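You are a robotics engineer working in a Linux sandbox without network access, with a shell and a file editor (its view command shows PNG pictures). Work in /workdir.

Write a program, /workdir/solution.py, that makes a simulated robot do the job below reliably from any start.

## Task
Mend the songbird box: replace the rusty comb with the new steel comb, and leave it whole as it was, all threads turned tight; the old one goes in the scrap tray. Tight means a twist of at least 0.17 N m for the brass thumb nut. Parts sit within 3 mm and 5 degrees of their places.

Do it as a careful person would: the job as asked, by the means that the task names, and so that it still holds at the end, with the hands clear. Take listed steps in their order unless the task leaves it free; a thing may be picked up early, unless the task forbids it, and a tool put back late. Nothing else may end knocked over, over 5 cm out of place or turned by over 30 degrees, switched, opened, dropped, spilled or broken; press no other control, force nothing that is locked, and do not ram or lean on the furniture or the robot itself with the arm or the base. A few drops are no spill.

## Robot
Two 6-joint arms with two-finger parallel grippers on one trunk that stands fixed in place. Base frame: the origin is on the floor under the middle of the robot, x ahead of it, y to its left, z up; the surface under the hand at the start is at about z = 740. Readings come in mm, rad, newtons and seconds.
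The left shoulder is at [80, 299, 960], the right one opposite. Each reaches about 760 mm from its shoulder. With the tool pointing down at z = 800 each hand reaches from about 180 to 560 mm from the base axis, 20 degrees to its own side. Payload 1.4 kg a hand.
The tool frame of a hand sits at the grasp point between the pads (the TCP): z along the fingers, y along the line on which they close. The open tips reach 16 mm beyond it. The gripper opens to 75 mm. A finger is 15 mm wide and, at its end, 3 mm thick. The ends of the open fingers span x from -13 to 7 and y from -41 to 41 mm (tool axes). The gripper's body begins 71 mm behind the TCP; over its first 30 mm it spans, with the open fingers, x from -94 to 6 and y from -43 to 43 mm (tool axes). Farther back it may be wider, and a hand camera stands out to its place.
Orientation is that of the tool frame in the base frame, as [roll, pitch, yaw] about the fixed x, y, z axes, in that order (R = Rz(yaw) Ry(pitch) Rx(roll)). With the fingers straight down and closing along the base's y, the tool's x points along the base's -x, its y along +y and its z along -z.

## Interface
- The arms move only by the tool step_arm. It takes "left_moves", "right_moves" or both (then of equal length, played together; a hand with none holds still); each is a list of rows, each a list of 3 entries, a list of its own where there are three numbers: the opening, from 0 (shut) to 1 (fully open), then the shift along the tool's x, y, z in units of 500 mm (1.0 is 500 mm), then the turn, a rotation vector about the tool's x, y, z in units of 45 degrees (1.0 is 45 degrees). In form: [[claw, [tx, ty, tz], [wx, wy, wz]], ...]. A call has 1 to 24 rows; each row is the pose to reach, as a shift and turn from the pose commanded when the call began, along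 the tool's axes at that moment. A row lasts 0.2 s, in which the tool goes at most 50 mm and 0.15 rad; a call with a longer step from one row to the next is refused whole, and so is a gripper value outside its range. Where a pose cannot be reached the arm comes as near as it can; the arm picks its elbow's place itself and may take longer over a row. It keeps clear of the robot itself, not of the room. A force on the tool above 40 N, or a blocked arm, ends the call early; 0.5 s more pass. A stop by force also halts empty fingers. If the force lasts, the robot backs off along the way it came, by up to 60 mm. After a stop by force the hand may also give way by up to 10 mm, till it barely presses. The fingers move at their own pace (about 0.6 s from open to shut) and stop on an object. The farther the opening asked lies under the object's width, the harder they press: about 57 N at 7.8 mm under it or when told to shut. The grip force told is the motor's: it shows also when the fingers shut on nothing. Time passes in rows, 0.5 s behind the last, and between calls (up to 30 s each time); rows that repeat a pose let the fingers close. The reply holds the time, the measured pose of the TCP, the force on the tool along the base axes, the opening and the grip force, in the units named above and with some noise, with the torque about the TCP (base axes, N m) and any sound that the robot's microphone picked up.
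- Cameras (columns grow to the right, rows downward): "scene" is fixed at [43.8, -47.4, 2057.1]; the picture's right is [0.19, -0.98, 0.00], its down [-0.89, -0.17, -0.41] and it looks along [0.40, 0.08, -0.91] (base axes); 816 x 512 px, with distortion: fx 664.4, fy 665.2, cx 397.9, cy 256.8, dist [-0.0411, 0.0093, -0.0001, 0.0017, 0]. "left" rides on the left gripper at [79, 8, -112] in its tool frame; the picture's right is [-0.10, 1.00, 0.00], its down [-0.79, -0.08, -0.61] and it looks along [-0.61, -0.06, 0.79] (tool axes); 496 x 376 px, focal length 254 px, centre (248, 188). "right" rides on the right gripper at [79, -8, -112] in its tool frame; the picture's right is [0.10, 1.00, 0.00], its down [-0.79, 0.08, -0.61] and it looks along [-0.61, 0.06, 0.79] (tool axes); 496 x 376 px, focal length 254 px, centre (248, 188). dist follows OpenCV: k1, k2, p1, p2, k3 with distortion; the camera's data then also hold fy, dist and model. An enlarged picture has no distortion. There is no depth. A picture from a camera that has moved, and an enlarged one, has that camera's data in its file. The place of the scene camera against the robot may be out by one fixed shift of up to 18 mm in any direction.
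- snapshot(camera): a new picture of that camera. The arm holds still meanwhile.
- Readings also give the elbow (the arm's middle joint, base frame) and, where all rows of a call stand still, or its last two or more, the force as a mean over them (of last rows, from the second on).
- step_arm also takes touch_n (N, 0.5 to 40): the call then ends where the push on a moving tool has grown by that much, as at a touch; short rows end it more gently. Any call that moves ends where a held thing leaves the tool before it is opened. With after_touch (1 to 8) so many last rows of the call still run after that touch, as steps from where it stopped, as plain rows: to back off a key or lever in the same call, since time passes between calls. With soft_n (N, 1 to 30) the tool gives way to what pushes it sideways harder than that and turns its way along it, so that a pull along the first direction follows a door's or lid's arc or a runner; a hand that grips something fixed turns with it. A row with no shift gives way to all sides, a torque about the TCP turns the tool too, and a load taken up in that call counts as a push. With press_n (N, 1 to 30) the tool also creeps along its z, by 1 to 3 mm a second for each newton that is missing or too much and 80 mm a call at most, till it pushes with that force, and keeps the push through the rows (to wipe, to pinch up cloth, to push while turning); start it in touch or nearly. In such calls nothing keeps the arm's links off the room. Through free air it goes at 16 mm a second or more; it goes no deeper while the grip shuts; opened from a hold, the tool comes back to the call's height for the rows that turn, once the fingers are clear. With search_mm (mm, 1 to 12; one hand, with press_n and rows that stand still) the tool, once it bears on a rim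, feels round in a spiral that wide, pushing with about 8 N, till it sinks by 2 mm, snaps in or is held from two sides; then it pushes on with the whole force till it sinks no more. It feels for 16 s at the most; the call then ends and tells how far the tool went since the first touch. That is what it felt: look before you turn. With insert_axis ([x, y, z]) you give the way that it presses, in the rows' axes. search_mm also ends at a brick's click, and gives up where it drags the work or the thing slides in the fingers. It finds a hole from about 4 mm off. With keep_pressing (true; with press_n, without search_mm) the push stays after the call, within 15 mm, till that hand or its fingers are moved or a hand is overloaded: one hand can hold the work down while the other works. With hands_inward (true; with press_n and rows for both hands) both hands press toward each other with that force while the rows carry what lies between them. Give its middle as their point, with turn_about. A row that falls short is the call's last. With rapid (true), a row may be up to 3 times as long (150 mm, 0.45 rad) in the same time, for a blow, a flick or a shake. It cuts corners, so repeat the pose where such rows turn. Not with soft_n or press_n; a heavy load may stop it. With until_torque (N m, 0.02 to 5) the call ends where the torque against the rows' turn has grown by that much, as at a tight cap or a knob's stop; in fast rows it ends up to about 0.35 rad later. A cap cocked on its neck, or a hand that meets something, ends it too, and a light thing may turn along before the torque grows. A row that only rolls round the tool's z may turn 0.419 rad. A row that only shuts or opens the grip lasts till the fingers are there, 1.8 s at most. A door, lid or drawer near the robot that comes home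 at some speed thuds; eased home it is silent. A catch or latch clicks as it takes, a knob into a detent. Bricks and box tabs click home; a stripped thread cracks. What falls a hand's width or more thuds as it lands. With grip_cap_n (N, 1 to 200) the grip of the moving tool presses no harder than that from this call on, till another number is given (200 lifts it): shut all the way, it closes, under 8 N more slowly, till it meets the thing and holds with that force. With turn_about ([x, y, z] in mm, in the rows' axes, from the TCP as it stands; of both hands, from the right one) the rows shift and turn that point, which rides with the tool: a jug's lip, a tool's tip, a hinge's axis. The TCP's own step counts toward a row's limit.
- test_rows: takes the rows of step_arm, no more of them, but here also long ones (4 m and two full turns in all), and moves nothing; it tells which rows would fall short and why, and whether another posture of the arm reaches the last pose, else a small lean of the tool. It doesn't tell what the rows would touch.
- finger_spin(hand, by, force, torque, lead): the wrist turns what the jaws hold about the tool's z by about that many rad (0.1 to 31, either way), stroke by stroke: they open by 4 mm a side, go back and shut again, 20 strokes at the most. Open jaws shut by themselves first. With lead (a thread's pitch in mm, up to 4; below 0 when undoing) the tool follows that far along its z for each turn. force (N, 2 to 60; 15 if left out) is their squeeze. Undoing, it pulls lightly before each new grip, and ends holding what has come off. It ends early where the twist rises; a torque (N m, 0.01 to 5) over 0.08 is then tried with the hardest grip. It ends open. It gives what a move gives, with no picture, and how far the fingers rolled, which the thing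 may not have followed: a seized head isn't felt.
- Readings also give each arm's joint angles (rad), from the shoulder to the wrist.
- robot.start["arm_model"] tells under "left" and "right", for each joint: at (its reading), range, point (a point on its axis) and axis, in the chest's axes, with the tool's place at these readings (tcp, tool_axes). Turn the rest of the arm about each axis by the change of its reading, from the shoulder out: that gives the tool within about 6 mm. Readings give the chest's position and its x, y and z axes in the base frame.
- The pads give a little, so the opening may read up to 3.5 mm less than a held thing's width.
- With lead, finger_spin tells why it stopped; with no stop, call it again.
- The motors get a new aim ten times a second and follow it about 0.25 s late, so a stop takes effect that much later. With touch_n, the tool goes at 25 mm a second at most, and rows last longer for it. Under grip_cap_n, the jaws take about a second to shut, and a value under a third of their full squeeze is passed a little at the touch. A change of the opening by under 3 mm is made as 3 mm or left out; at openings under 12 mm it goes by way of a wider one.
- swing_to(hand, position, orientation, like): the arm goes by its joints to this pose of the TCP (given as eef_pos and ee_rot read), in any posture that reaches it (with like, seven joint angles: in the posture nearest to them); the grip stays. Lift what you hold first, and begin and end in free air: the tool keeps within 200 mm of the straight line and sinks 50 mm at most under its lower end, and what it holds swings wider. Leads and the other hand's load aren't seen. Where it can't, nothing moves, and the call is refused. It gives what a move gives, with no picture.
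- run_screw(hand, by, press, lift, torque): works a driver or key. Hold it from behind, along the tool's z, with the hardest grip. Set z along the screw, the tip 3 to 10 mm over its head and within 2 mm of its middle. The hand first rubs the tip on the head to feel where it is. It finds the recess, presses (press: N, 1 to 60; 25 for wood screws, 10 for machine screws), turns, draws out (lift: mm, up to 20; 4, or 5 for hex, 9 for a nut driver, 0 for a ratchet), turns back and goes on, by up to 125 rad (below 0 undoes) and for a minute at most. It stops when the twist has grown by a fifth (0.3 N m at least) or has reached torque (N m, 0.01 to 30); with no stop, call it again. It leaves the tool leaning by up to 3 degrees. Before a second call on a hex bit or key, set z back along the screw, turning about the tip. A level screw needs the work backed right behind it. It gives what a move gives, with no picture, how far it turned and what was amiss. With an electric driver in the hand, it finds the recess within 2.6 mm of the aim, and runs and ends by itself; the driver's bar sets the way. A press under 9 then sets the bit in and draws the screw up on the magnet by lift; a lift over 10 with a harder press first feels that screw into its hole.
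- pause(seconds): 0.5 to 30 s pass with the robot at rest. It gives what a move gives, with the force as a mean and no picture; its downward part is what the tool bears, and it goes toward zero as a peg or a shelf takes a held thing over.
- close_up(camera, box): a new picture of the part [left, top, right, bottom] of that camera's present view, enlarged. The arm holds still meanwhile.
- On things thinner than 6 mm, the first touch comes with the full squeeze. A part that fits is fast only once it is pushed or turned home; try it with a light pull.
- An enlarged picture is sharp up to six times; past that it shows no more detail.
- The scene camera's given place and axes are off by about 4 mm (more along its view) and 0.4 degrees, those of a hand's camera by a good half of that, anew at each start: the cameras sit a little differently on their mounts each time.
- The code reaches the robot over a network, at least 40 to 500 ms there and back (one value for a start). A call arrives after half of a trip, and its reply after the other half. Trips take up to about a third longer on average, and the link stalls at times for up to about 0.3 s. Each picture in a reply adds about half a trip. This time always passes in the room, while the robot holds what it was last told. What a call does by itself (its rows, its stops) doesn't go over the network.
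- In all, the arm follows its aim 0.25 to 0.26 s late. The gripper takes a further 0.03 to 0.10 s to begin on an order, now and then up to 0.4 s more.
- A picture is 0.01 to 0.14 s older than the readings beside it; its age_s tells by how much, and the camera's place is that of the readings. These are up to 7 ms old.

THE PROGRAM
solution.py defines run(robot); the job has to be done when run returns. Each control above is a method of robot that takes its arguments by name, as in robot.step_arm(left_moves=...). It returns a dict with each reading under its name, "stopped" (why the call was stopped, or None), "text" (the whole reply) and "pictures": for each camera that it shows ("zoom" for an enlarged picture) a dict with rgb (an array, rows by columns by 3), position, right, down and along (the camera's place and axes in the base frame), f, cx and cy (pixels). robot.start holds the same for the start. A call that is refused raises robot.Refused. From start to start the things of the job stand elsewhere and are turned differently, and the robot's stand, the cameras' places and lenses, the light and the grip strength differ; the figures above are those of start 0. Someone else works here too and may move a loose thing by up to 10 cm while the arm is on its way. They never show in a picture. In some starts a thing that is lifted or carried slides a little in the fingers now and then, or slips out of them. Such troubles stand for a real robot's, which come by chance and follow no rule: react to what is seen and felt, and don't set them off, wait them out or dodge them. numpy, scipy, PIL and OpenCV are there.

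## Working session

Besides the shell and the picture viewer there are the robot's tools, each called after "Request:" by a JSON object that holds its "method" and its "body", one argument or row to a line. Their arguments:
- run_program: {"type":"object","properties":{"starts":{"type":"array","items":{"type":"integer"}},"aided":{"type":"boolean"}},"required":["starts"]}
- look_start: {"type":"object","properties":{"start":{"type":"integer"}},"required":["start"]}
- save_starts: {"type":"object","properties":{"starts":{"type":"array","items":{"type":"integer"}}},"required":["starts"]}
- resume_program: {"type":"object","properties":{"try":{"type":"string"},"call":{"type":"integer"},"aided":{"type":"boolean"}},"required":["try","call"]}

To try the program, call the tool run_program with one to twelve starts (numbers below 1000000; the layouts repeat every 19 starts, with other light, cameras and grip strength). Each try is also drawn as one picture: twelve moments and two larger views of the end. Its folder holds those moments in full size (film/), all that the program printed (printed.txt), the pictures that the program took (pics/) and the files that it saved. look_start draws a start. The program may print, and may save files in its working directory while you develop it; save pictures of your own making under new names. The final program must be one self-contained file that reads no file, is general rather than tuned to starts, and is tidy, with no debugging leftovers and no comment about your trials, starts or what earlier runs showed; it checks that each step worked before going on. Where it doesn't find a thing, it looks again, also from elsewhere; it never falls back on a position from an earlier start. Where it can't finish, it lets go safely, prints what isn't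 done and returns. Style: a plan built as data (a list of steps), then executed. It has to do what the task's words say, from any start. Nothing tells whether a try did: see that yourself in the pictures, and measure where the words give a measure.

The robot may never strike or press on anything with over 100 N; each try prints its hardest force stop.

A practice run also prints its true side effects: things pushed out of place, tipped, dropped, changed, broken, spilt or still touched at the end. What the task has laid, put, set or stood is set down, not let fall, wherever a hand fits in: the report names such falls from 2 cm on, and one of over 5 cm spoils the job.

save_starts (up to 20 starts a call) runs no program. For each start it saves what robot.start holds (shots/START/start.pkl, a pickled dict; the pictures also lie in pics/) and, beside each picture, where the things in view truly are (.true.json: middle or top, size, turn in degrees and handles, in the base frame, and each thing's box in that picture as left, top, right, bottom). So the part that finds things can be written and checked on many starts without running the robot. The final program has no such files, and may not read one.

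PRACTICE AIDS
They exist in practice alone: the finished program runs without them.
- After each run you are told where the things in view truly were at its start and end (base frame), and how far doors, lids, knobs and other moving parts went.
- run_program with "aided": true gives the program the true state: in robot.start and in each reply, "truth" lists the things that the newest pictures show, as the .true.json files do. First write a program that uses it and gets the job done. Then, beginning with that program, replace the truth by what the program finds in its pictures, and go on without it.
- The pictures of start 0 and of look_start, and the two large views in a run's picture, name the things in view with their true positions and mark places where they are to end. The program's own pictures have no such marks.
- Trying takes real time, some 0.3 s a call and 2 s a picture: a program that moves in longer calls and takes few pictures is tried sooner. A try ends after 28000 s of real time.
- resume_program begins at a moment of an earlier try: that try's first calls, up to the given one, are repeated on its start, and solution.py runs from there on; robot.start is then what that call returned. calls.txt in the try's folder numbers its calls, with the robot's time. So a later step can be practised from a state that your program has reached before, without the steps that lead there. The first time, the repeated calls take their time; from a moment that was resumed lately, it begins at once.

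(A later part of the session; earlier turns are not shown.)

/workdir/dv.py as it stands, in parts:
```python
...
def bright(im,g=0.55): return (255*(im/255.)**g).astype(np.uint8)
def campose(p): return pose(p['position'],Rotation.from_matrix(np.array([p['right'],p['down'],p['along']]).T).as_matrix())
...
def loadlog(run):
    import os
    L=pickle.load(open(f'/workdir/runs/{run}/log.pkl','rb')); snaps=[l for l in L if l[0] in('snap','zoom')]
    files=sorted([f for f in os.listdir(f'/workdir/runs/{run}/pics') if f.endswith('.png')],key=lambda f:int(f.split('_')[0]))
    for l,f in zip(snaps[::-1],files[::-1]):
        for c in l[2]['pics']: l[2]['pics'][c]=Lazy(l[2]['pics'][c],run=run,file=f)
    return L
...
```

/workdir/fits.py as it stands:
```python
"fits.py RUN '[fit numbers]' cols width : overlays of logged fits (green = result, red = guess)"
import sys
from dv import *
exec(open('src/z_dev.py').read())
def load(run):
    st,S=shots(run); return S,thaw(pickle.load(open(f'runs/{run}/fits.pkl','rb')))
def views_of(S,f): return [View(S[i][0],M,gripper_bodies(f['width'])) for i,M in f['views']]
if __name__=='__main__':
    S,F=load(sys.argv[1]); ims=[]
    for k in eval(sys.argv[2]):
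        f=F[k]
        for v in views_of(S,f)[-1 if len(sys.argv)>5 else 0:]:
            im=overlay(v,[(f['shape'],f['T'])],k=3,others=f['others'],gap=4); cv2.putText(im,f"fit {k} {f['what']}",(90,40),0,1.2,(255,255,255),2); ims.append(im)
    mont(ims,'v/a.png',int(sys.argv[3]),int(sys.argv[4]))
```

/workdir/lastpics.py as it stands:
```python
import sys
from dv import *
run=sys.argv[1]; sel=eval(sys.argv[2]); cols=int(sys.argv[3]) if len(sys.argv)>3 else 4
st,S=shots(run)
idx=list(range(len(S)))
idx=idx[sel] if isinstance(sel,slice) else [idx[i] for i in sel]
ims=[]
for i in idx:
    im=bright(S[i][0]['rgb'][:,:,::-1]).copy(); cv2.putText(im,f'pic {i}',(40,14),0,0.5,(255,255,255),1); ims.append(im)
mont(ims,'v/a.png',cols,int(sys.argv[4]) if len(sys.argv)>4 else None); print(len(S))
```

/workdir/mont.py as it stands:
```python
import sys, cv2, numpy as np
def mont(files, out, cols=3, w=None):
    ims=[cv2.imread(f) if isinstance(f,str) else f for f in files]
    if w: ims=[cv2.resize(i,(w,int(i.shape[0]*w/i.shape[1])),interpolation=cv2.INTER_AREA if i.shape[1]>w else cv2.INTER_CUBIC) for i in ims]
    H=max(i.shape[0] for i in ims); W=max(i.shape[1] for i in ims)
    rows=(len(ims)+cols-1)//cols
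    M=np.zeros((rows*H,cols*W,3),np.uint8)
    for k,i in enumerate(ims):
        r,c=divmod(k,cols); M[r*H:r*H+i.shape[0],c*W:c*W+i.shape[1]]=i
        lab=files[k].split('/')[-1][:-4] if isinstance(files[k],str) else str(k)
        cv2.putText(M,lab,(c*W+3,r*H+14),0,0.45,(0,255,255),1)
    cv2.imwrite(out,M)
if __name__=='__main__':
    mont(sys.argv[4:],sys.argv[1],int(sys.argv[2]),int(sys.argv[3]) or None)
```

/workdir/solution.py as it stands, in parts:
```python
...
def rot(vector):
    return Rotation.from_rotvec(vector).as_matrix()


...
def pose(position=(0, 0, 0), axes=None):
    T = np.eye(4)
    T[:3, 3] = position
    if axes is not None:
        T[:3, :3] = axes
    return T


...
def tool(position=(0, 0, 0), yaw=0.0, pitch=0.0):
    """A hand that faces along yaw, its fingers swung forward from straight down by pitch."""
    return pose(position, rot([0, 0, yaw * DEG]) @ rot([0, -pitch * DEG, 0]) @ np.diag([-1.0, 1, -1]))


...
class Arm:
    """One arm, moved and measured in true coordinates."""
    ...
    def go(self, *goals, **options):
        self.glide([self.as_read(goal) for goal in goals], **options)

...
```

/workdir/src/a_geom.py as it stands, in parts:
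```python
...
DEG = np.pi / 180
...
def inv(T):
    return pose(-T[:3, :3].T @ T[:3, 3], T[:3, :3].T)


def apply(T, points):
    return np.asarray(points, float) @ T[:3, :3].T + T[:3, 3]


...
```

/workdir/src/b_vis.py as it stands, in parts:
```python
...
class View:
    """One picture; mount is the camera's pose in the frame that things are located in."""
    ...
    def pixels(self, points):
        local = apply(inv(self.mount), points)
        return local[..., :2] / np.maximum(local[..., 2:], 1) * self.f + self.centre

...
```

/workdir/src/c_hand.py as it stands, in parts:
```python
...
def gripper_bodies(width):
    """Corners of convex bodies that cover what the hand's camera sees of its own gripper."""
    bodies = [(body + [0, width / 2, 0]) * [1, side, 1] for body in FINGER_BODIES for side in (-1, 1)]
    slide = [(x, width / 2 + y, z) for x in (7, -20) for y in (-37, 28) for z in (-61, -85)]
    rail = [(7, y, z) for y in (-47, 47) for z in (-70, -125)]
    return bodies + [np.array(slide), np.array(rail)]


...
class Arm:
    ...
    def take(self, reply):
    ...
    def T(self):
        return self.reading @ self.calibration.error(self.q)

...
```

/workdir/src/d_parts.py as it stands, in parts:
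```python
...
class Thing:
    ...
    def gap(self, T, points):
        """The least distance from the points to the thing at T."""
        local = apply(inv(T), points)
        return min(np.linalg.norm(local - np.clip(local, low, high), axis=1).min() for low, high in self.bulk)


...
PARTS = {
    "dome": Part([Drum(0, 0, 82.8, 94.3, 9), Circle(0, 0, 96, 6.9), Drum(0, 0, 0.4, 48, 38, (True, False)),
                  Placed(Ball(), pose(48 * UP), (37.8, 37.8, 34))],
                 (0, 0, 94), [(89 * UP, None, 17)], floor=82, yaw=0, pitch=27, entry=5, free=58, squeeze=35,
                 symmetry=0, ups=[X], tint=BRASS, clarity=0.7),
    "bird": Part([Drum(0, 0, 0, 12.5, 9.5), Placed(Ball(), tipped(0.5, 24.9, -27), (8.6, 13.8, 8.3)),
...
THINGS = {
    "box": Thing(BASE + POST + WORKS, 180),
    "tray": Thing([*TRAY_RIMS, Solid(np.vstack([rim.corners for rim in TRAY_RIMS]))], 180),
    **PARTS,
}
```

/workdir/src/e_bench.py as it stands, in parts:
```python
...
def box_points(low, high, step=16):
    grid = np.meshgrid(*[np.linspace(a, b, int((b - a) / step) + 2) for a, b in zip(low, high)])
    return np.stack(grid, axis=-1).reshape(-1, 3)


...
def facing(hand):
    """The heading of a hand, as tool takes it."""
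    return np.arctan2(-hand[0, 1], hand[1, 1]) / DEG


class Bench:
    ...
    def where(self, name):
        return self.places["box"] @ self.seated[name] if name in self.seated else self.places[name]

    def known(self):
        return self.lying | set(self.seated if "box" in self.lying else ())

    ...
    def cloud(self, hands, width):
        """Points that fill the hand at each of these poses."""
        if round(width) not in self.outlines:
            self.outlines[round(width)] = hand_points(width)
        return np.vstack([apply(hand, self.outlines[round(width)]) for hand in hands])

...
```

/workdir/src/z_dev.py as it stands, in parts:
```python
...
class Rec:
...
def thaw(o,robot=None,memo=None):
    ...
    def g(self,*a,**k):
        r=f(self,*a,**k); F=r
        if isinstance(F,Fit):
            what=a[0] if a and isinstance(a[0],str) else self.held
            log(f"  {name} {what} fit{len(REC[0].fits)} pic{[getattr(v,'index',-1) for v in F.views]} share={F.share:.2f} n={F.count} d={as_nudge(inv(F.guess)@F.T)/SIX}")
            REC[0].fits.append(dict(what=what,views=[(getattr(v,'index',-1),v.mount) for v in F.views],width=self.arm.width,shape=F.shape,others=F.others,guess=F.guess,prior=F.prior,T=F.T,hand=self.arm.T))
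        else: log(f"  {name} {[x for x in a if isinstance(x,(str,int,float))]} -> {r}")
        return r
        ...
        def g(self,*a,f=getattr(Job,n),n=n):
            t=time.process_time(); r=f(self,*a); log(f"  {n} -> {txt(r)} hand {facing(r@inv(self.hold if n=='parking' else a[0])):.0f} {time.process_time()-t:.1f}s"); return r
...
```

```bash
cd /workdir; cat > t28.py <<'EOF'
from fits import *
run='028_start9'; L=loadlog(run); job=thaw(pickle.load(open(f'runs/{run}/ck_5r102.pkl','rb'))['job']); arm=job.arm; job.outlines={}
fine=np.vstack([box_points((-94,-45,-190),(6,45,-71),3)])
for i in (91,93,95,97,99,113,115,119):
    arm.take(L[i][2]); T=arm.T
    d=[(THINGS[n].gap(job.where(n),job.cloud([T],31)),n) for n in job.known()]
    P=apply(inv(job.where('cover'))@T,fine); lo,hi=PARTS['cover'].bulk[0]; g=np.linalg.norm(P-np.clip(P,lo,hi),axis=1)
    corner=apply(inv(T)@job.where('cover'),[(-53,-82,68),(-53,-40,68),(-53,0,68)])
    print(i,T[:3,3],round(facing(T)),round(np.arcsin(-T[2,0])/DEG),min(d),'fine',g.min().round(1),fine[g.argmin()],'edge in hand',corner.ravel(),L[i][2]['left_ft_torque'],arm.force)
EOF
python t28.py
```

```text
91 [356.31 240.25 812.38] -29 0 (np.float64(43.833284980623816), 'cover') fine 44.9 [-94.   -15.97 -71.  ] edge in hand [-106.59  -15.39  -27.88  -85.13   18.65  -15.84  -64.71   51.07   -4.36] [-0.02, -0.03, 0.02] [-2.37  1.58  0.54]
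93 [355.8  239.92 783.31] -29 0 (np.float64(20.7236022490397), 'cover') fine 20.7 [-94.     1.45 -71.  ] edge in hand [-107.24   -4.71  -54.64  -85.6    29.24  -42.68  -65.     61.58  -31.3 ] [0.01, -0.01, 0.03] [-0.7  0.1 -0.3]
95 [357.29 242.18 779.12] -29 0 (np.float64(16.53098516820346), 'cover') fine 16.5 [-94.     1.45 -71.  ] edge in hand [-107.04   -4.38  -59.65  -85.5    29.27  -46.7   -64.99   61.31  -34.36] [-0.69, -1.51, -0.39] [-7.7  1.2 12.5]
97 [357.4  241.88 778.62] -29 0 (np.float64(16.101699578002), 'cover') fine 16.0 [-94.     4.35 -71.  ] edge in hand [-106.81   -4.01  -60.04  -85.27   29.64  -47.09  -64.75   61.69  -34.75] [-1.03, -2.24, -0.49] [-10.7   1.6  18.5]
99 [356.78 242.4  774.4 ] -29 0 (np.float64(13.951903095356245), 'cover') fine 13.0 [-94.     7.26 -71.  ] edge in hand [-107.56   -2.03  -64.16  -86.16   31.49  -50.67  -65.77   63.42  -37.82] [-1.57, -3.27, -0.67] [-15.9   2.8  29.1]
113 [354.96 240.73 777.6 ] -32 0 (np.float64(19.091400807689894), 'cover') fine 18.1 [-94.    13.06 -71.  ] edge in hand [-109.44    1.79  -58.23  -85.81   34.72  -47.24  -63.3    66.09  -36.77] [-0.14, -0.16, -0.02] [1.  1.3 2.9]
115 [356.24 242.53 776.34] -31 0 (np.float64(17.710636900708362), 'cover') fine 16.3 [-94.    10.16 -71.  ] edge in hand [-109.09    0.55  -60.57  -86.03   33.43  -48.28  -64.07   64.75  -36.57] [-0.76, -1.87, -0.42] [-10.2   0.9  15.5]
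119 [355.11 243.69 772.87] -31 0 (np.float64(13.22563262387053), 'cover') fine 12.6 [-94.    15.97 -71.  ] edge in hand [-109.75    2.83  -65.49  -86.79   35.43  -52.29  -64.93   66.48  -39.71] [-1.63, -3.85, -0.75] [-19.2   1.1  30. ]
```

```bash
cd /workdir; cat > e9.py <<'EOF'

def run(robot):
    import pickle
    left,right=Arm(robot,'left'),Arm(robot,'right'); out=[]
    left.go(tool((330,330,1050)),pose((330,150,1050),rot([0,0,-90*DEG]))@tool(pitch=50))
    for yaw,w in ((0,31),(90,31),(45,31),(0,75),(0,0)):
        right.opening=w; right.go(tool((330,-60,950),yaw),rest=4)
        p=robot.snapshot(camera='left')['pictures']['left']; out.append((p,right.reading,right.width))
    pickle.dump(out,open('hand.pkl','wb'))
EOF
cat src/[a-y]_*.py e9.py > solution.py; python -c "import solution"
```

```text
(no output)
```

Request:
{"method": "run_program", "body": {
  "starts": [4],
  "aided": true
}}

```text
start 4: the program ran to its end; ended at 24 s after 11 calls; force stops 0; side effects: none; picture: runs/029_start4/film.png
truly, at the start (base frame, mm): songbird box middle [480.0, 190.0, 800.0], turned -90.0 degrees; steel comb middle [519.0, 401.0, 752.0], turned 47.0 degrees; walnut cover middle [480.0, 190.0, 808.0], turned -90.0 degrees; clear dome middle [480.0, 190.0, 882.0], turned -90.0 degrees; yellow bird middle [480.0, 194.0, 871.0], turned -90.0 degrees; scrap tray top [565.0, -21.0, 744.0], turned -86.0 degrees; scrap tray middle [565.0, -21.0, 751.0], turned -86.0 degrees; spares board middle [553.0, 435.0, 746.0], turned -61.0 degrees
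truly, at the end (base frame, mm): songbird box middle [480.0, 190.0, 800.0], turned -90.0 degrees; steel comb middle [519.0, 401.0, 752.0], turned 47.0 degrees; walnut cover middle [480.0, 190.0, 808.0], turned -90.0 degrees; clear dome middle [480.0, 190.0, 882.0], turned -90.0 degrees; yellow bird middle [480.0, 194.0, 871.0], turned -90.0 degrees; scrap tray middle [565.0, -21.0, 751.0], turned -86.0 degrees
```

```bash
cd /workdir; cat > t29.py <<'EOF'
from dv import *
ims=[]
for p,T,w in pickle.load(open('runs/029_start4/hand.pkl','rb'))[:4]:
    v=View(p,campose(p)); im=cv2.resize(bright(p['rgb'][:,:,::-1],0.4),None,fx=2,fy=2,interpolation=cv2.INTER_CUBIC)
    for b in gripper_bodies(w)[:4]+[box_points((-94,-45,-190),(6,45,-71),999)]:
        cv2.polylines(im,[cv2.convexHull(np.int32(2*v.pixels(apply(T,b))))],True,(0,255,0),1)
    ims.append(im)
mont(ims,'v/a.png',2,900)
EOF
python t29.py
```

```text
(no output)
```

View /workdir/v/a.png

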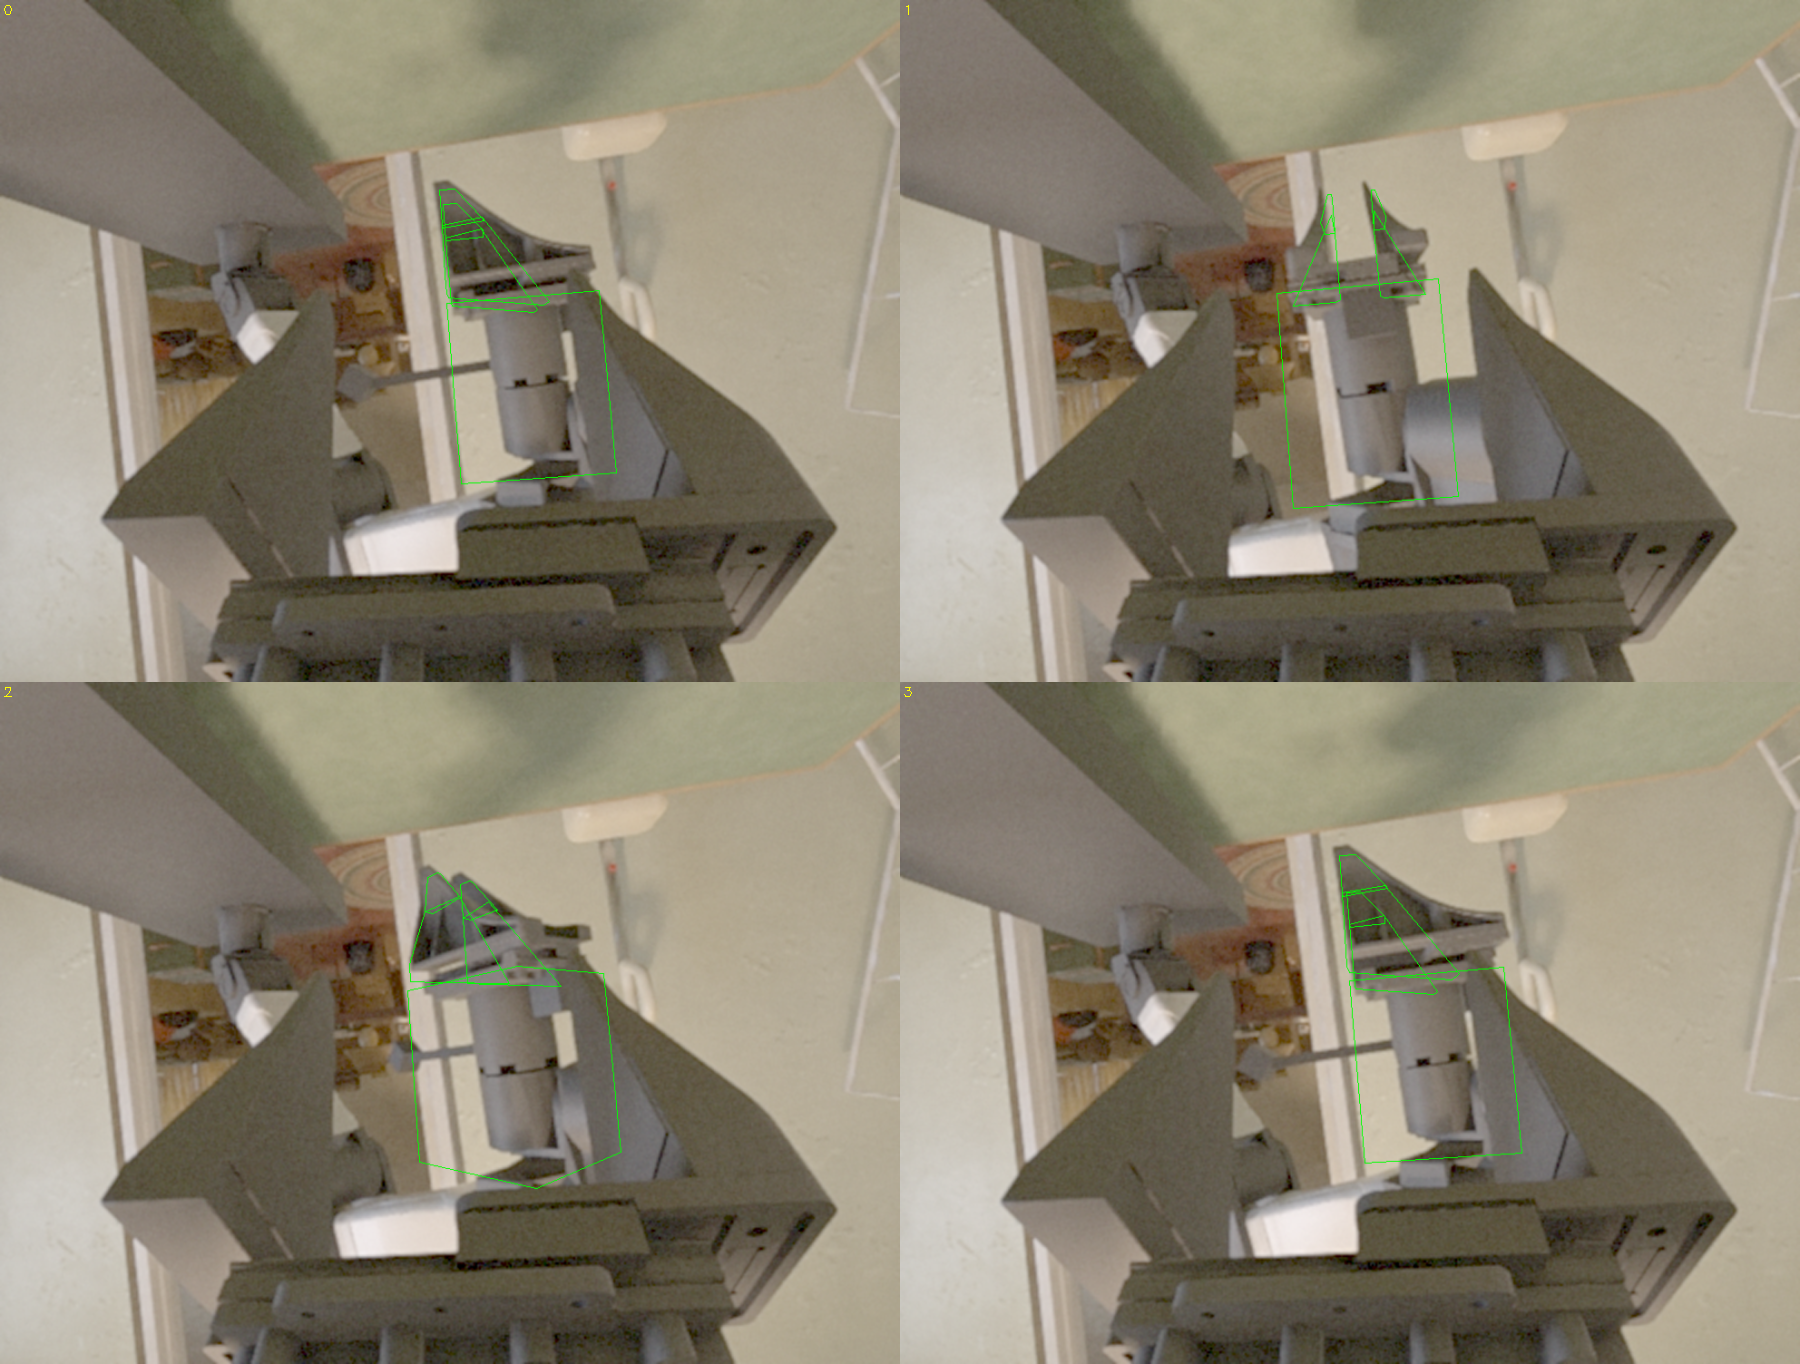

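```bash
cd /workdir; sed -n 171,2260p runs/028_start1/dbg.txt | awk '/^#/{print substr($0,1,60); next} /guess/{ if ($(NF-2)>0.43) print; next} {print substr($0,1,120)}' | head -70; python lastpics.py 028_start1 "slice(42,54)" 4 450
```

```text
== step 5r90 at call 90 real 230s cpu 27s: recover
#91 2r  t=159 p=[504.9, 167.9, 904.6] F=[0.0, -0.3, 0.2] Tz=
#92 3r  t=160 p=[504.9, 167.9, 904.6] F=[0.0, -0.2, 0.0] Tz=
#93 9r  t=163 p=[504.2, 167.4, 962.5] F=[-0.1, 0.1, -0.6] Tz
#94 5r  t=165 p=[511.1, 159.9, 960.3] F=[-3.9, 1.6, -1.7] Tz
    grain 0.019 of 2
  sight box fit17 pic[48, 50] share=0.55 n=1006 d=[-0.8  -0.28 -0.77 -0.17 -0.12 -0.27]
    gauge bird share 0.18 n 392 [  0.5    1.85  -0.44  -0.57  -2.05 -11.4 ]
#98 15r  t=171 p=[396.3, 213.7, 955.2] F=[2.3, -0.9, 1.4] Tz
#106 21r  t=198 p=[507.5, 230.9, 1001.8] F=[-2.8, -0.6, -1.3
    guess False (514,170,844,-4|90) -> (512,172,844,15|89) 0.50 29 265
    guess False (515,167,844,4|90) -> (512,172,844,14|89) 0.47 28 254
    guess False (514,172,844,-11|90) -> (512,172,844,14|90) 0.54 29 236
#114 16r  t=219 p=[507.1, 169.5, 938.5] F=[0.4, 0.0, 1.1] Tz
#116 8r  t=223 p=[442.6, 92.2, 995.2] F=[-0.9, 0.7, -1.9] Tz
    grain 0.020 of 2
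#125 8r  t=243 p=[508.6, 165.5, 944.0] F=[-1.4, 0.0, 0.7] Tz
#127 17r  t=249 p=[350.4, 273.7, 1008.9] F=[1.9, -0.9, 1.4] 
#135 10r  t=273 p=[446.7, 265.5, 912.4] F=[-0.4, -0.6, -0.1]
#143 10r  t=298 p=[298.6, 252.8, 966.9] F=[3.3, 0.3, 1.5] Tz
#151 12r  t=327 p=[430.9, 88.5, 955.1] F=[-3.3, 1.8, -1.1] T
#159 7r  t=351 p=[323.9, 69.9, 970.0] F=[1.4, -0.5, -0.2] Tz
#167 20r  t=379 p=[437.7, 416.9, 939.1] F=[-0.6, -0.2, 0.2] 
#175 8r  t=406 p=[295.0, 415.9, 969.6] F=[0.9, -0.3, 1.0] Tz
#183 8r  t=436 p=[325.3, 540.9, 960.7] F=[-2.8, -2.7, -1.7] 
!! TROUBLE fall bird ('box', -25, 35, 150) None 0 the bird is nowhere to be seen
== step 5r190 at call 190 real 748s cpu 250s: recover
#191 2r  t=461 p=[324.5, 541.2, 959.8] F=[0.6, 0.2, 0.7] Tz=
#192 3r  t=463 p=[323.9, 540.8, 959.3] F=[1.8, 1.3, 0.6] Tz=
#193 9r  t=466 p=[323.8, 540.7, 1019.0] F=[0.1, -1.1, -1.2] 
#194 20r  t=470 p=[510.7, 162.0, 959.2] F=[-4.1, 0.8, -1.3] 
    grain 0.020 of 2
  sight box fit18 pic[131, 133] share=0.57 n=1024 d=[ 0.24  0.3  -0.71 -0.13 -0.22 -0.17]
    gauge bird share 0.16 n 384 [ 1.94  2.46 -2.08  2.41 -1.35 -7.89]
#198 15r  t=476 p=[396.2, 214.9, 953.0] F=[3.6, -0.7, 0.7] T
#206 21r  t=501 p=[508.5, 231.3, 1000.3] F=[-2.8, 0.3, -1.6]
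    guess False (514,170,844,-4|90) -> (512,172,844,16|89) 0.51 32 264
    guess False (516,165,844,4|90) -> (513,171,843,15|89) 0.45 29 251
#214 16r  t=521 p=[507.5, 169.8, 938.7] F=[2.2, -1.1, 1.0] T
    guess False (516,170,844,-4|90) -> (514,169,845,16|87) 0.51 42 237
#216 8r  t=525 p=[444.0, 91.7, 996.5] F=[-0.4, 0.2, -1.5] Tz
    grain 0.021 of 2
#225 8r  t=543 p=[512.3, 164.3, 946.1] F=[-0.4, 0.3, 1.2] Tz
    guess False (514,170,844,-4|90) -> (514,170,844,16|88) 0.48 41 235
#227 17r  t=549 p=[349.6, 274.8, 1008.3] F=[1.8, -1.0, 1.7] 
#235 10r  t=572 p=[444.3, 265.5, 912.0] F=[-2.2, 0.6, -0.3] 
#243 9r  t=595 p=[298.9, 254.5, 968.2] F=[2.6, -0.0, 1.1] Tz
#251 12r  t=622 p=[431.3, 87.2, 956.8] F=[-3.6, 2.3, -1.3] T
#259 7r  t=646 p=[324.1, 72.6, 967.4] F=[1.2, -0.8, -0.5] Tz
#267 20r  t=673 p=[436.5, 416.9, 938.0] F=[1.0, 0.3, 0.2] Tz
#275 8r  t=698 p=[292.5, 417.8, 967.4] F=[2.4, 0.6, 0.8] Tz=
#283 9r  t=727 p=[327.0, 538.7, 961.3] F=[-3.2, -2.7, -1.9] 
#291 21r  t=756 p=[511.2, 165.2, 943.6] F=[-3.9, 1.3, -1.2] 
    guess False (515,169,844,-4|90) -> (514,170,845,16|88) 0.54 45 238
  sight bird fit19 pic[214] share=0.63 n=238 d=[-1.07  0.64 -1.06  1.18 -2.74 21.18]
   BELIEF bird (514,169,845,16|88) TRUTH [('songbird box', [529.0, 140.0, 800.0], -90.0, 0), ('yellow bird', [542.0, 172
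!! TROUBLE fall bird ('box', -25, 35, 150) None 0 the bird lies where the fingers can't take it
== step 5r292 at call 292 real 1221s cpu 465s: recover
399
```

View /workdir/v/a.png

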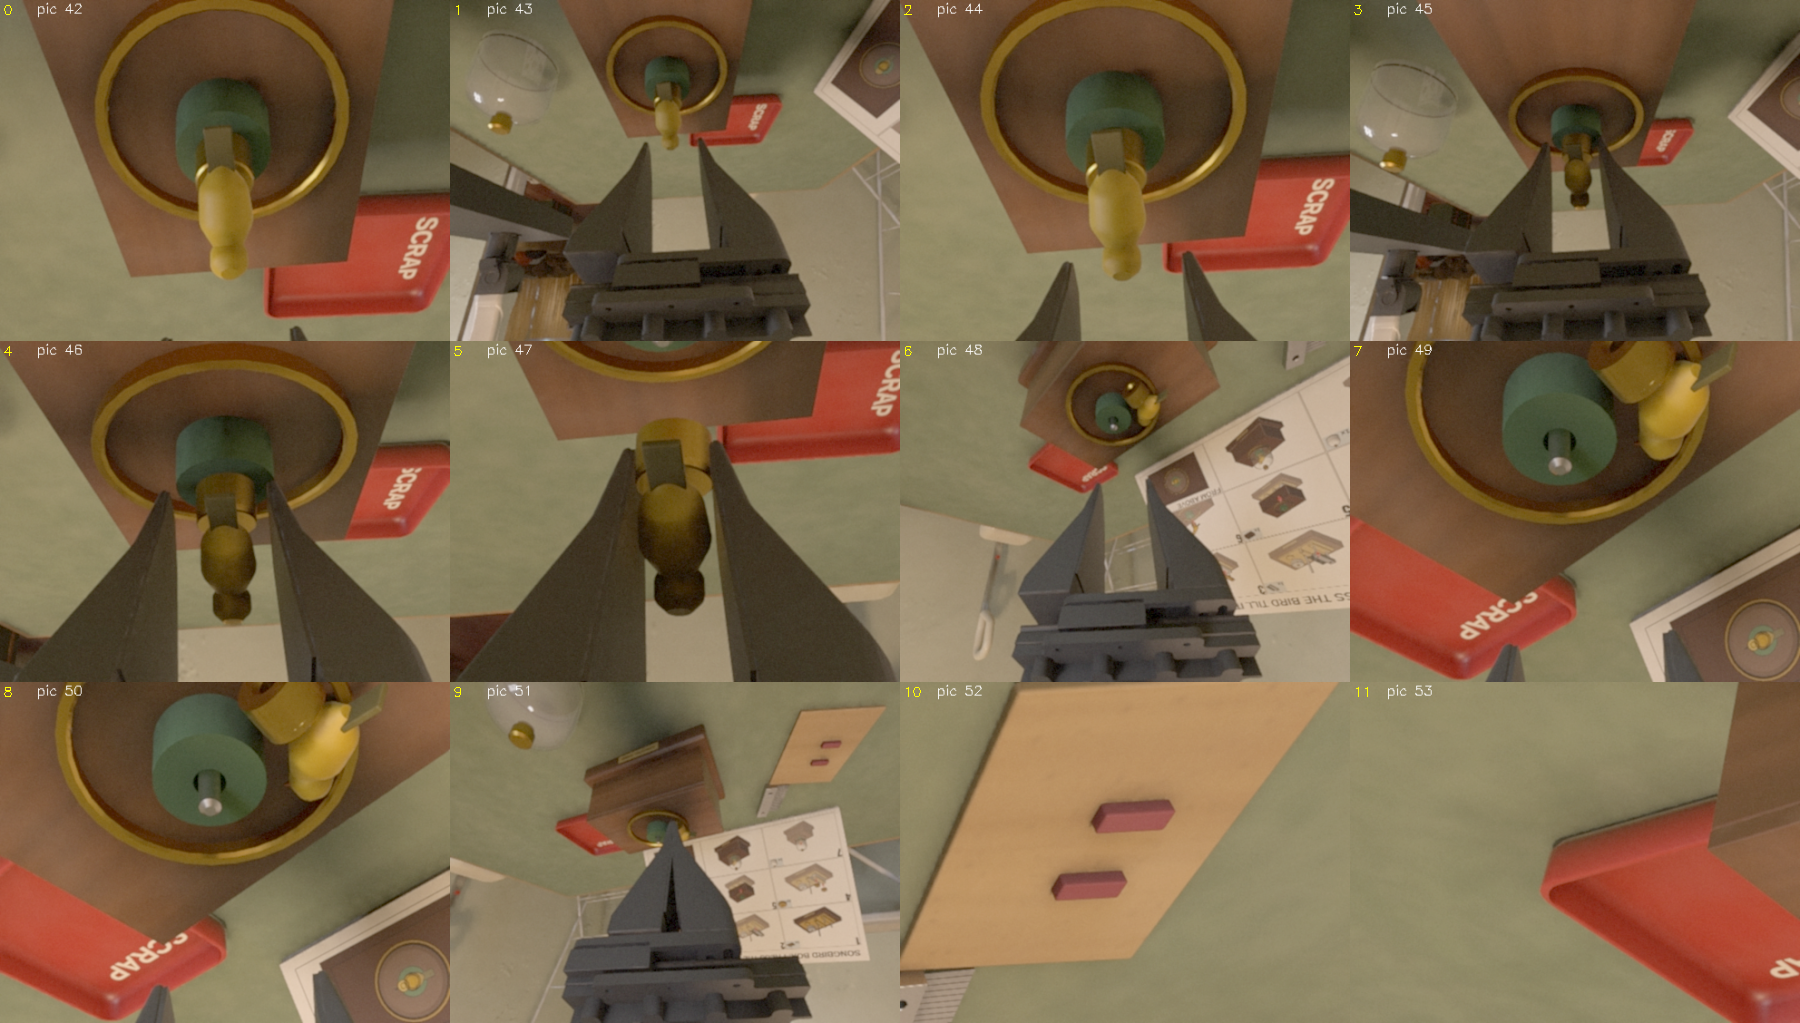

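```bash
cd /workdir && wc -l src/*.py && cat dev.sh build.sh
```

```text
   98 src/a_geom.py
  348 src/b_vis.py
  268 src/c_hand.py
  139 src/d_parts.py
  117 src/e_bench.py
  242 src/f_look.py
  241 src/g_handle.py
  259 src/h_fit.py
  146 src/y_plan.py
  103 src/z_dev.py
 1961 total
# sh dev.sh [RESUME tuple] [until]
cd /workdir; cat src/[a-y]_*.py src/z_dev.py > solution.py; echo "def run(robot): dev_run(robot,PLAN,${1:-None},${2:-None})" >> solution.py; python -c "import ast;ast.parse(open('solution.py').read())"
cd /workdir; cat src/[a-y]_*.py | grep -v '#dev$' > solution.py; python -c "import ast;ast.parse(open('solution.py').read())"
```

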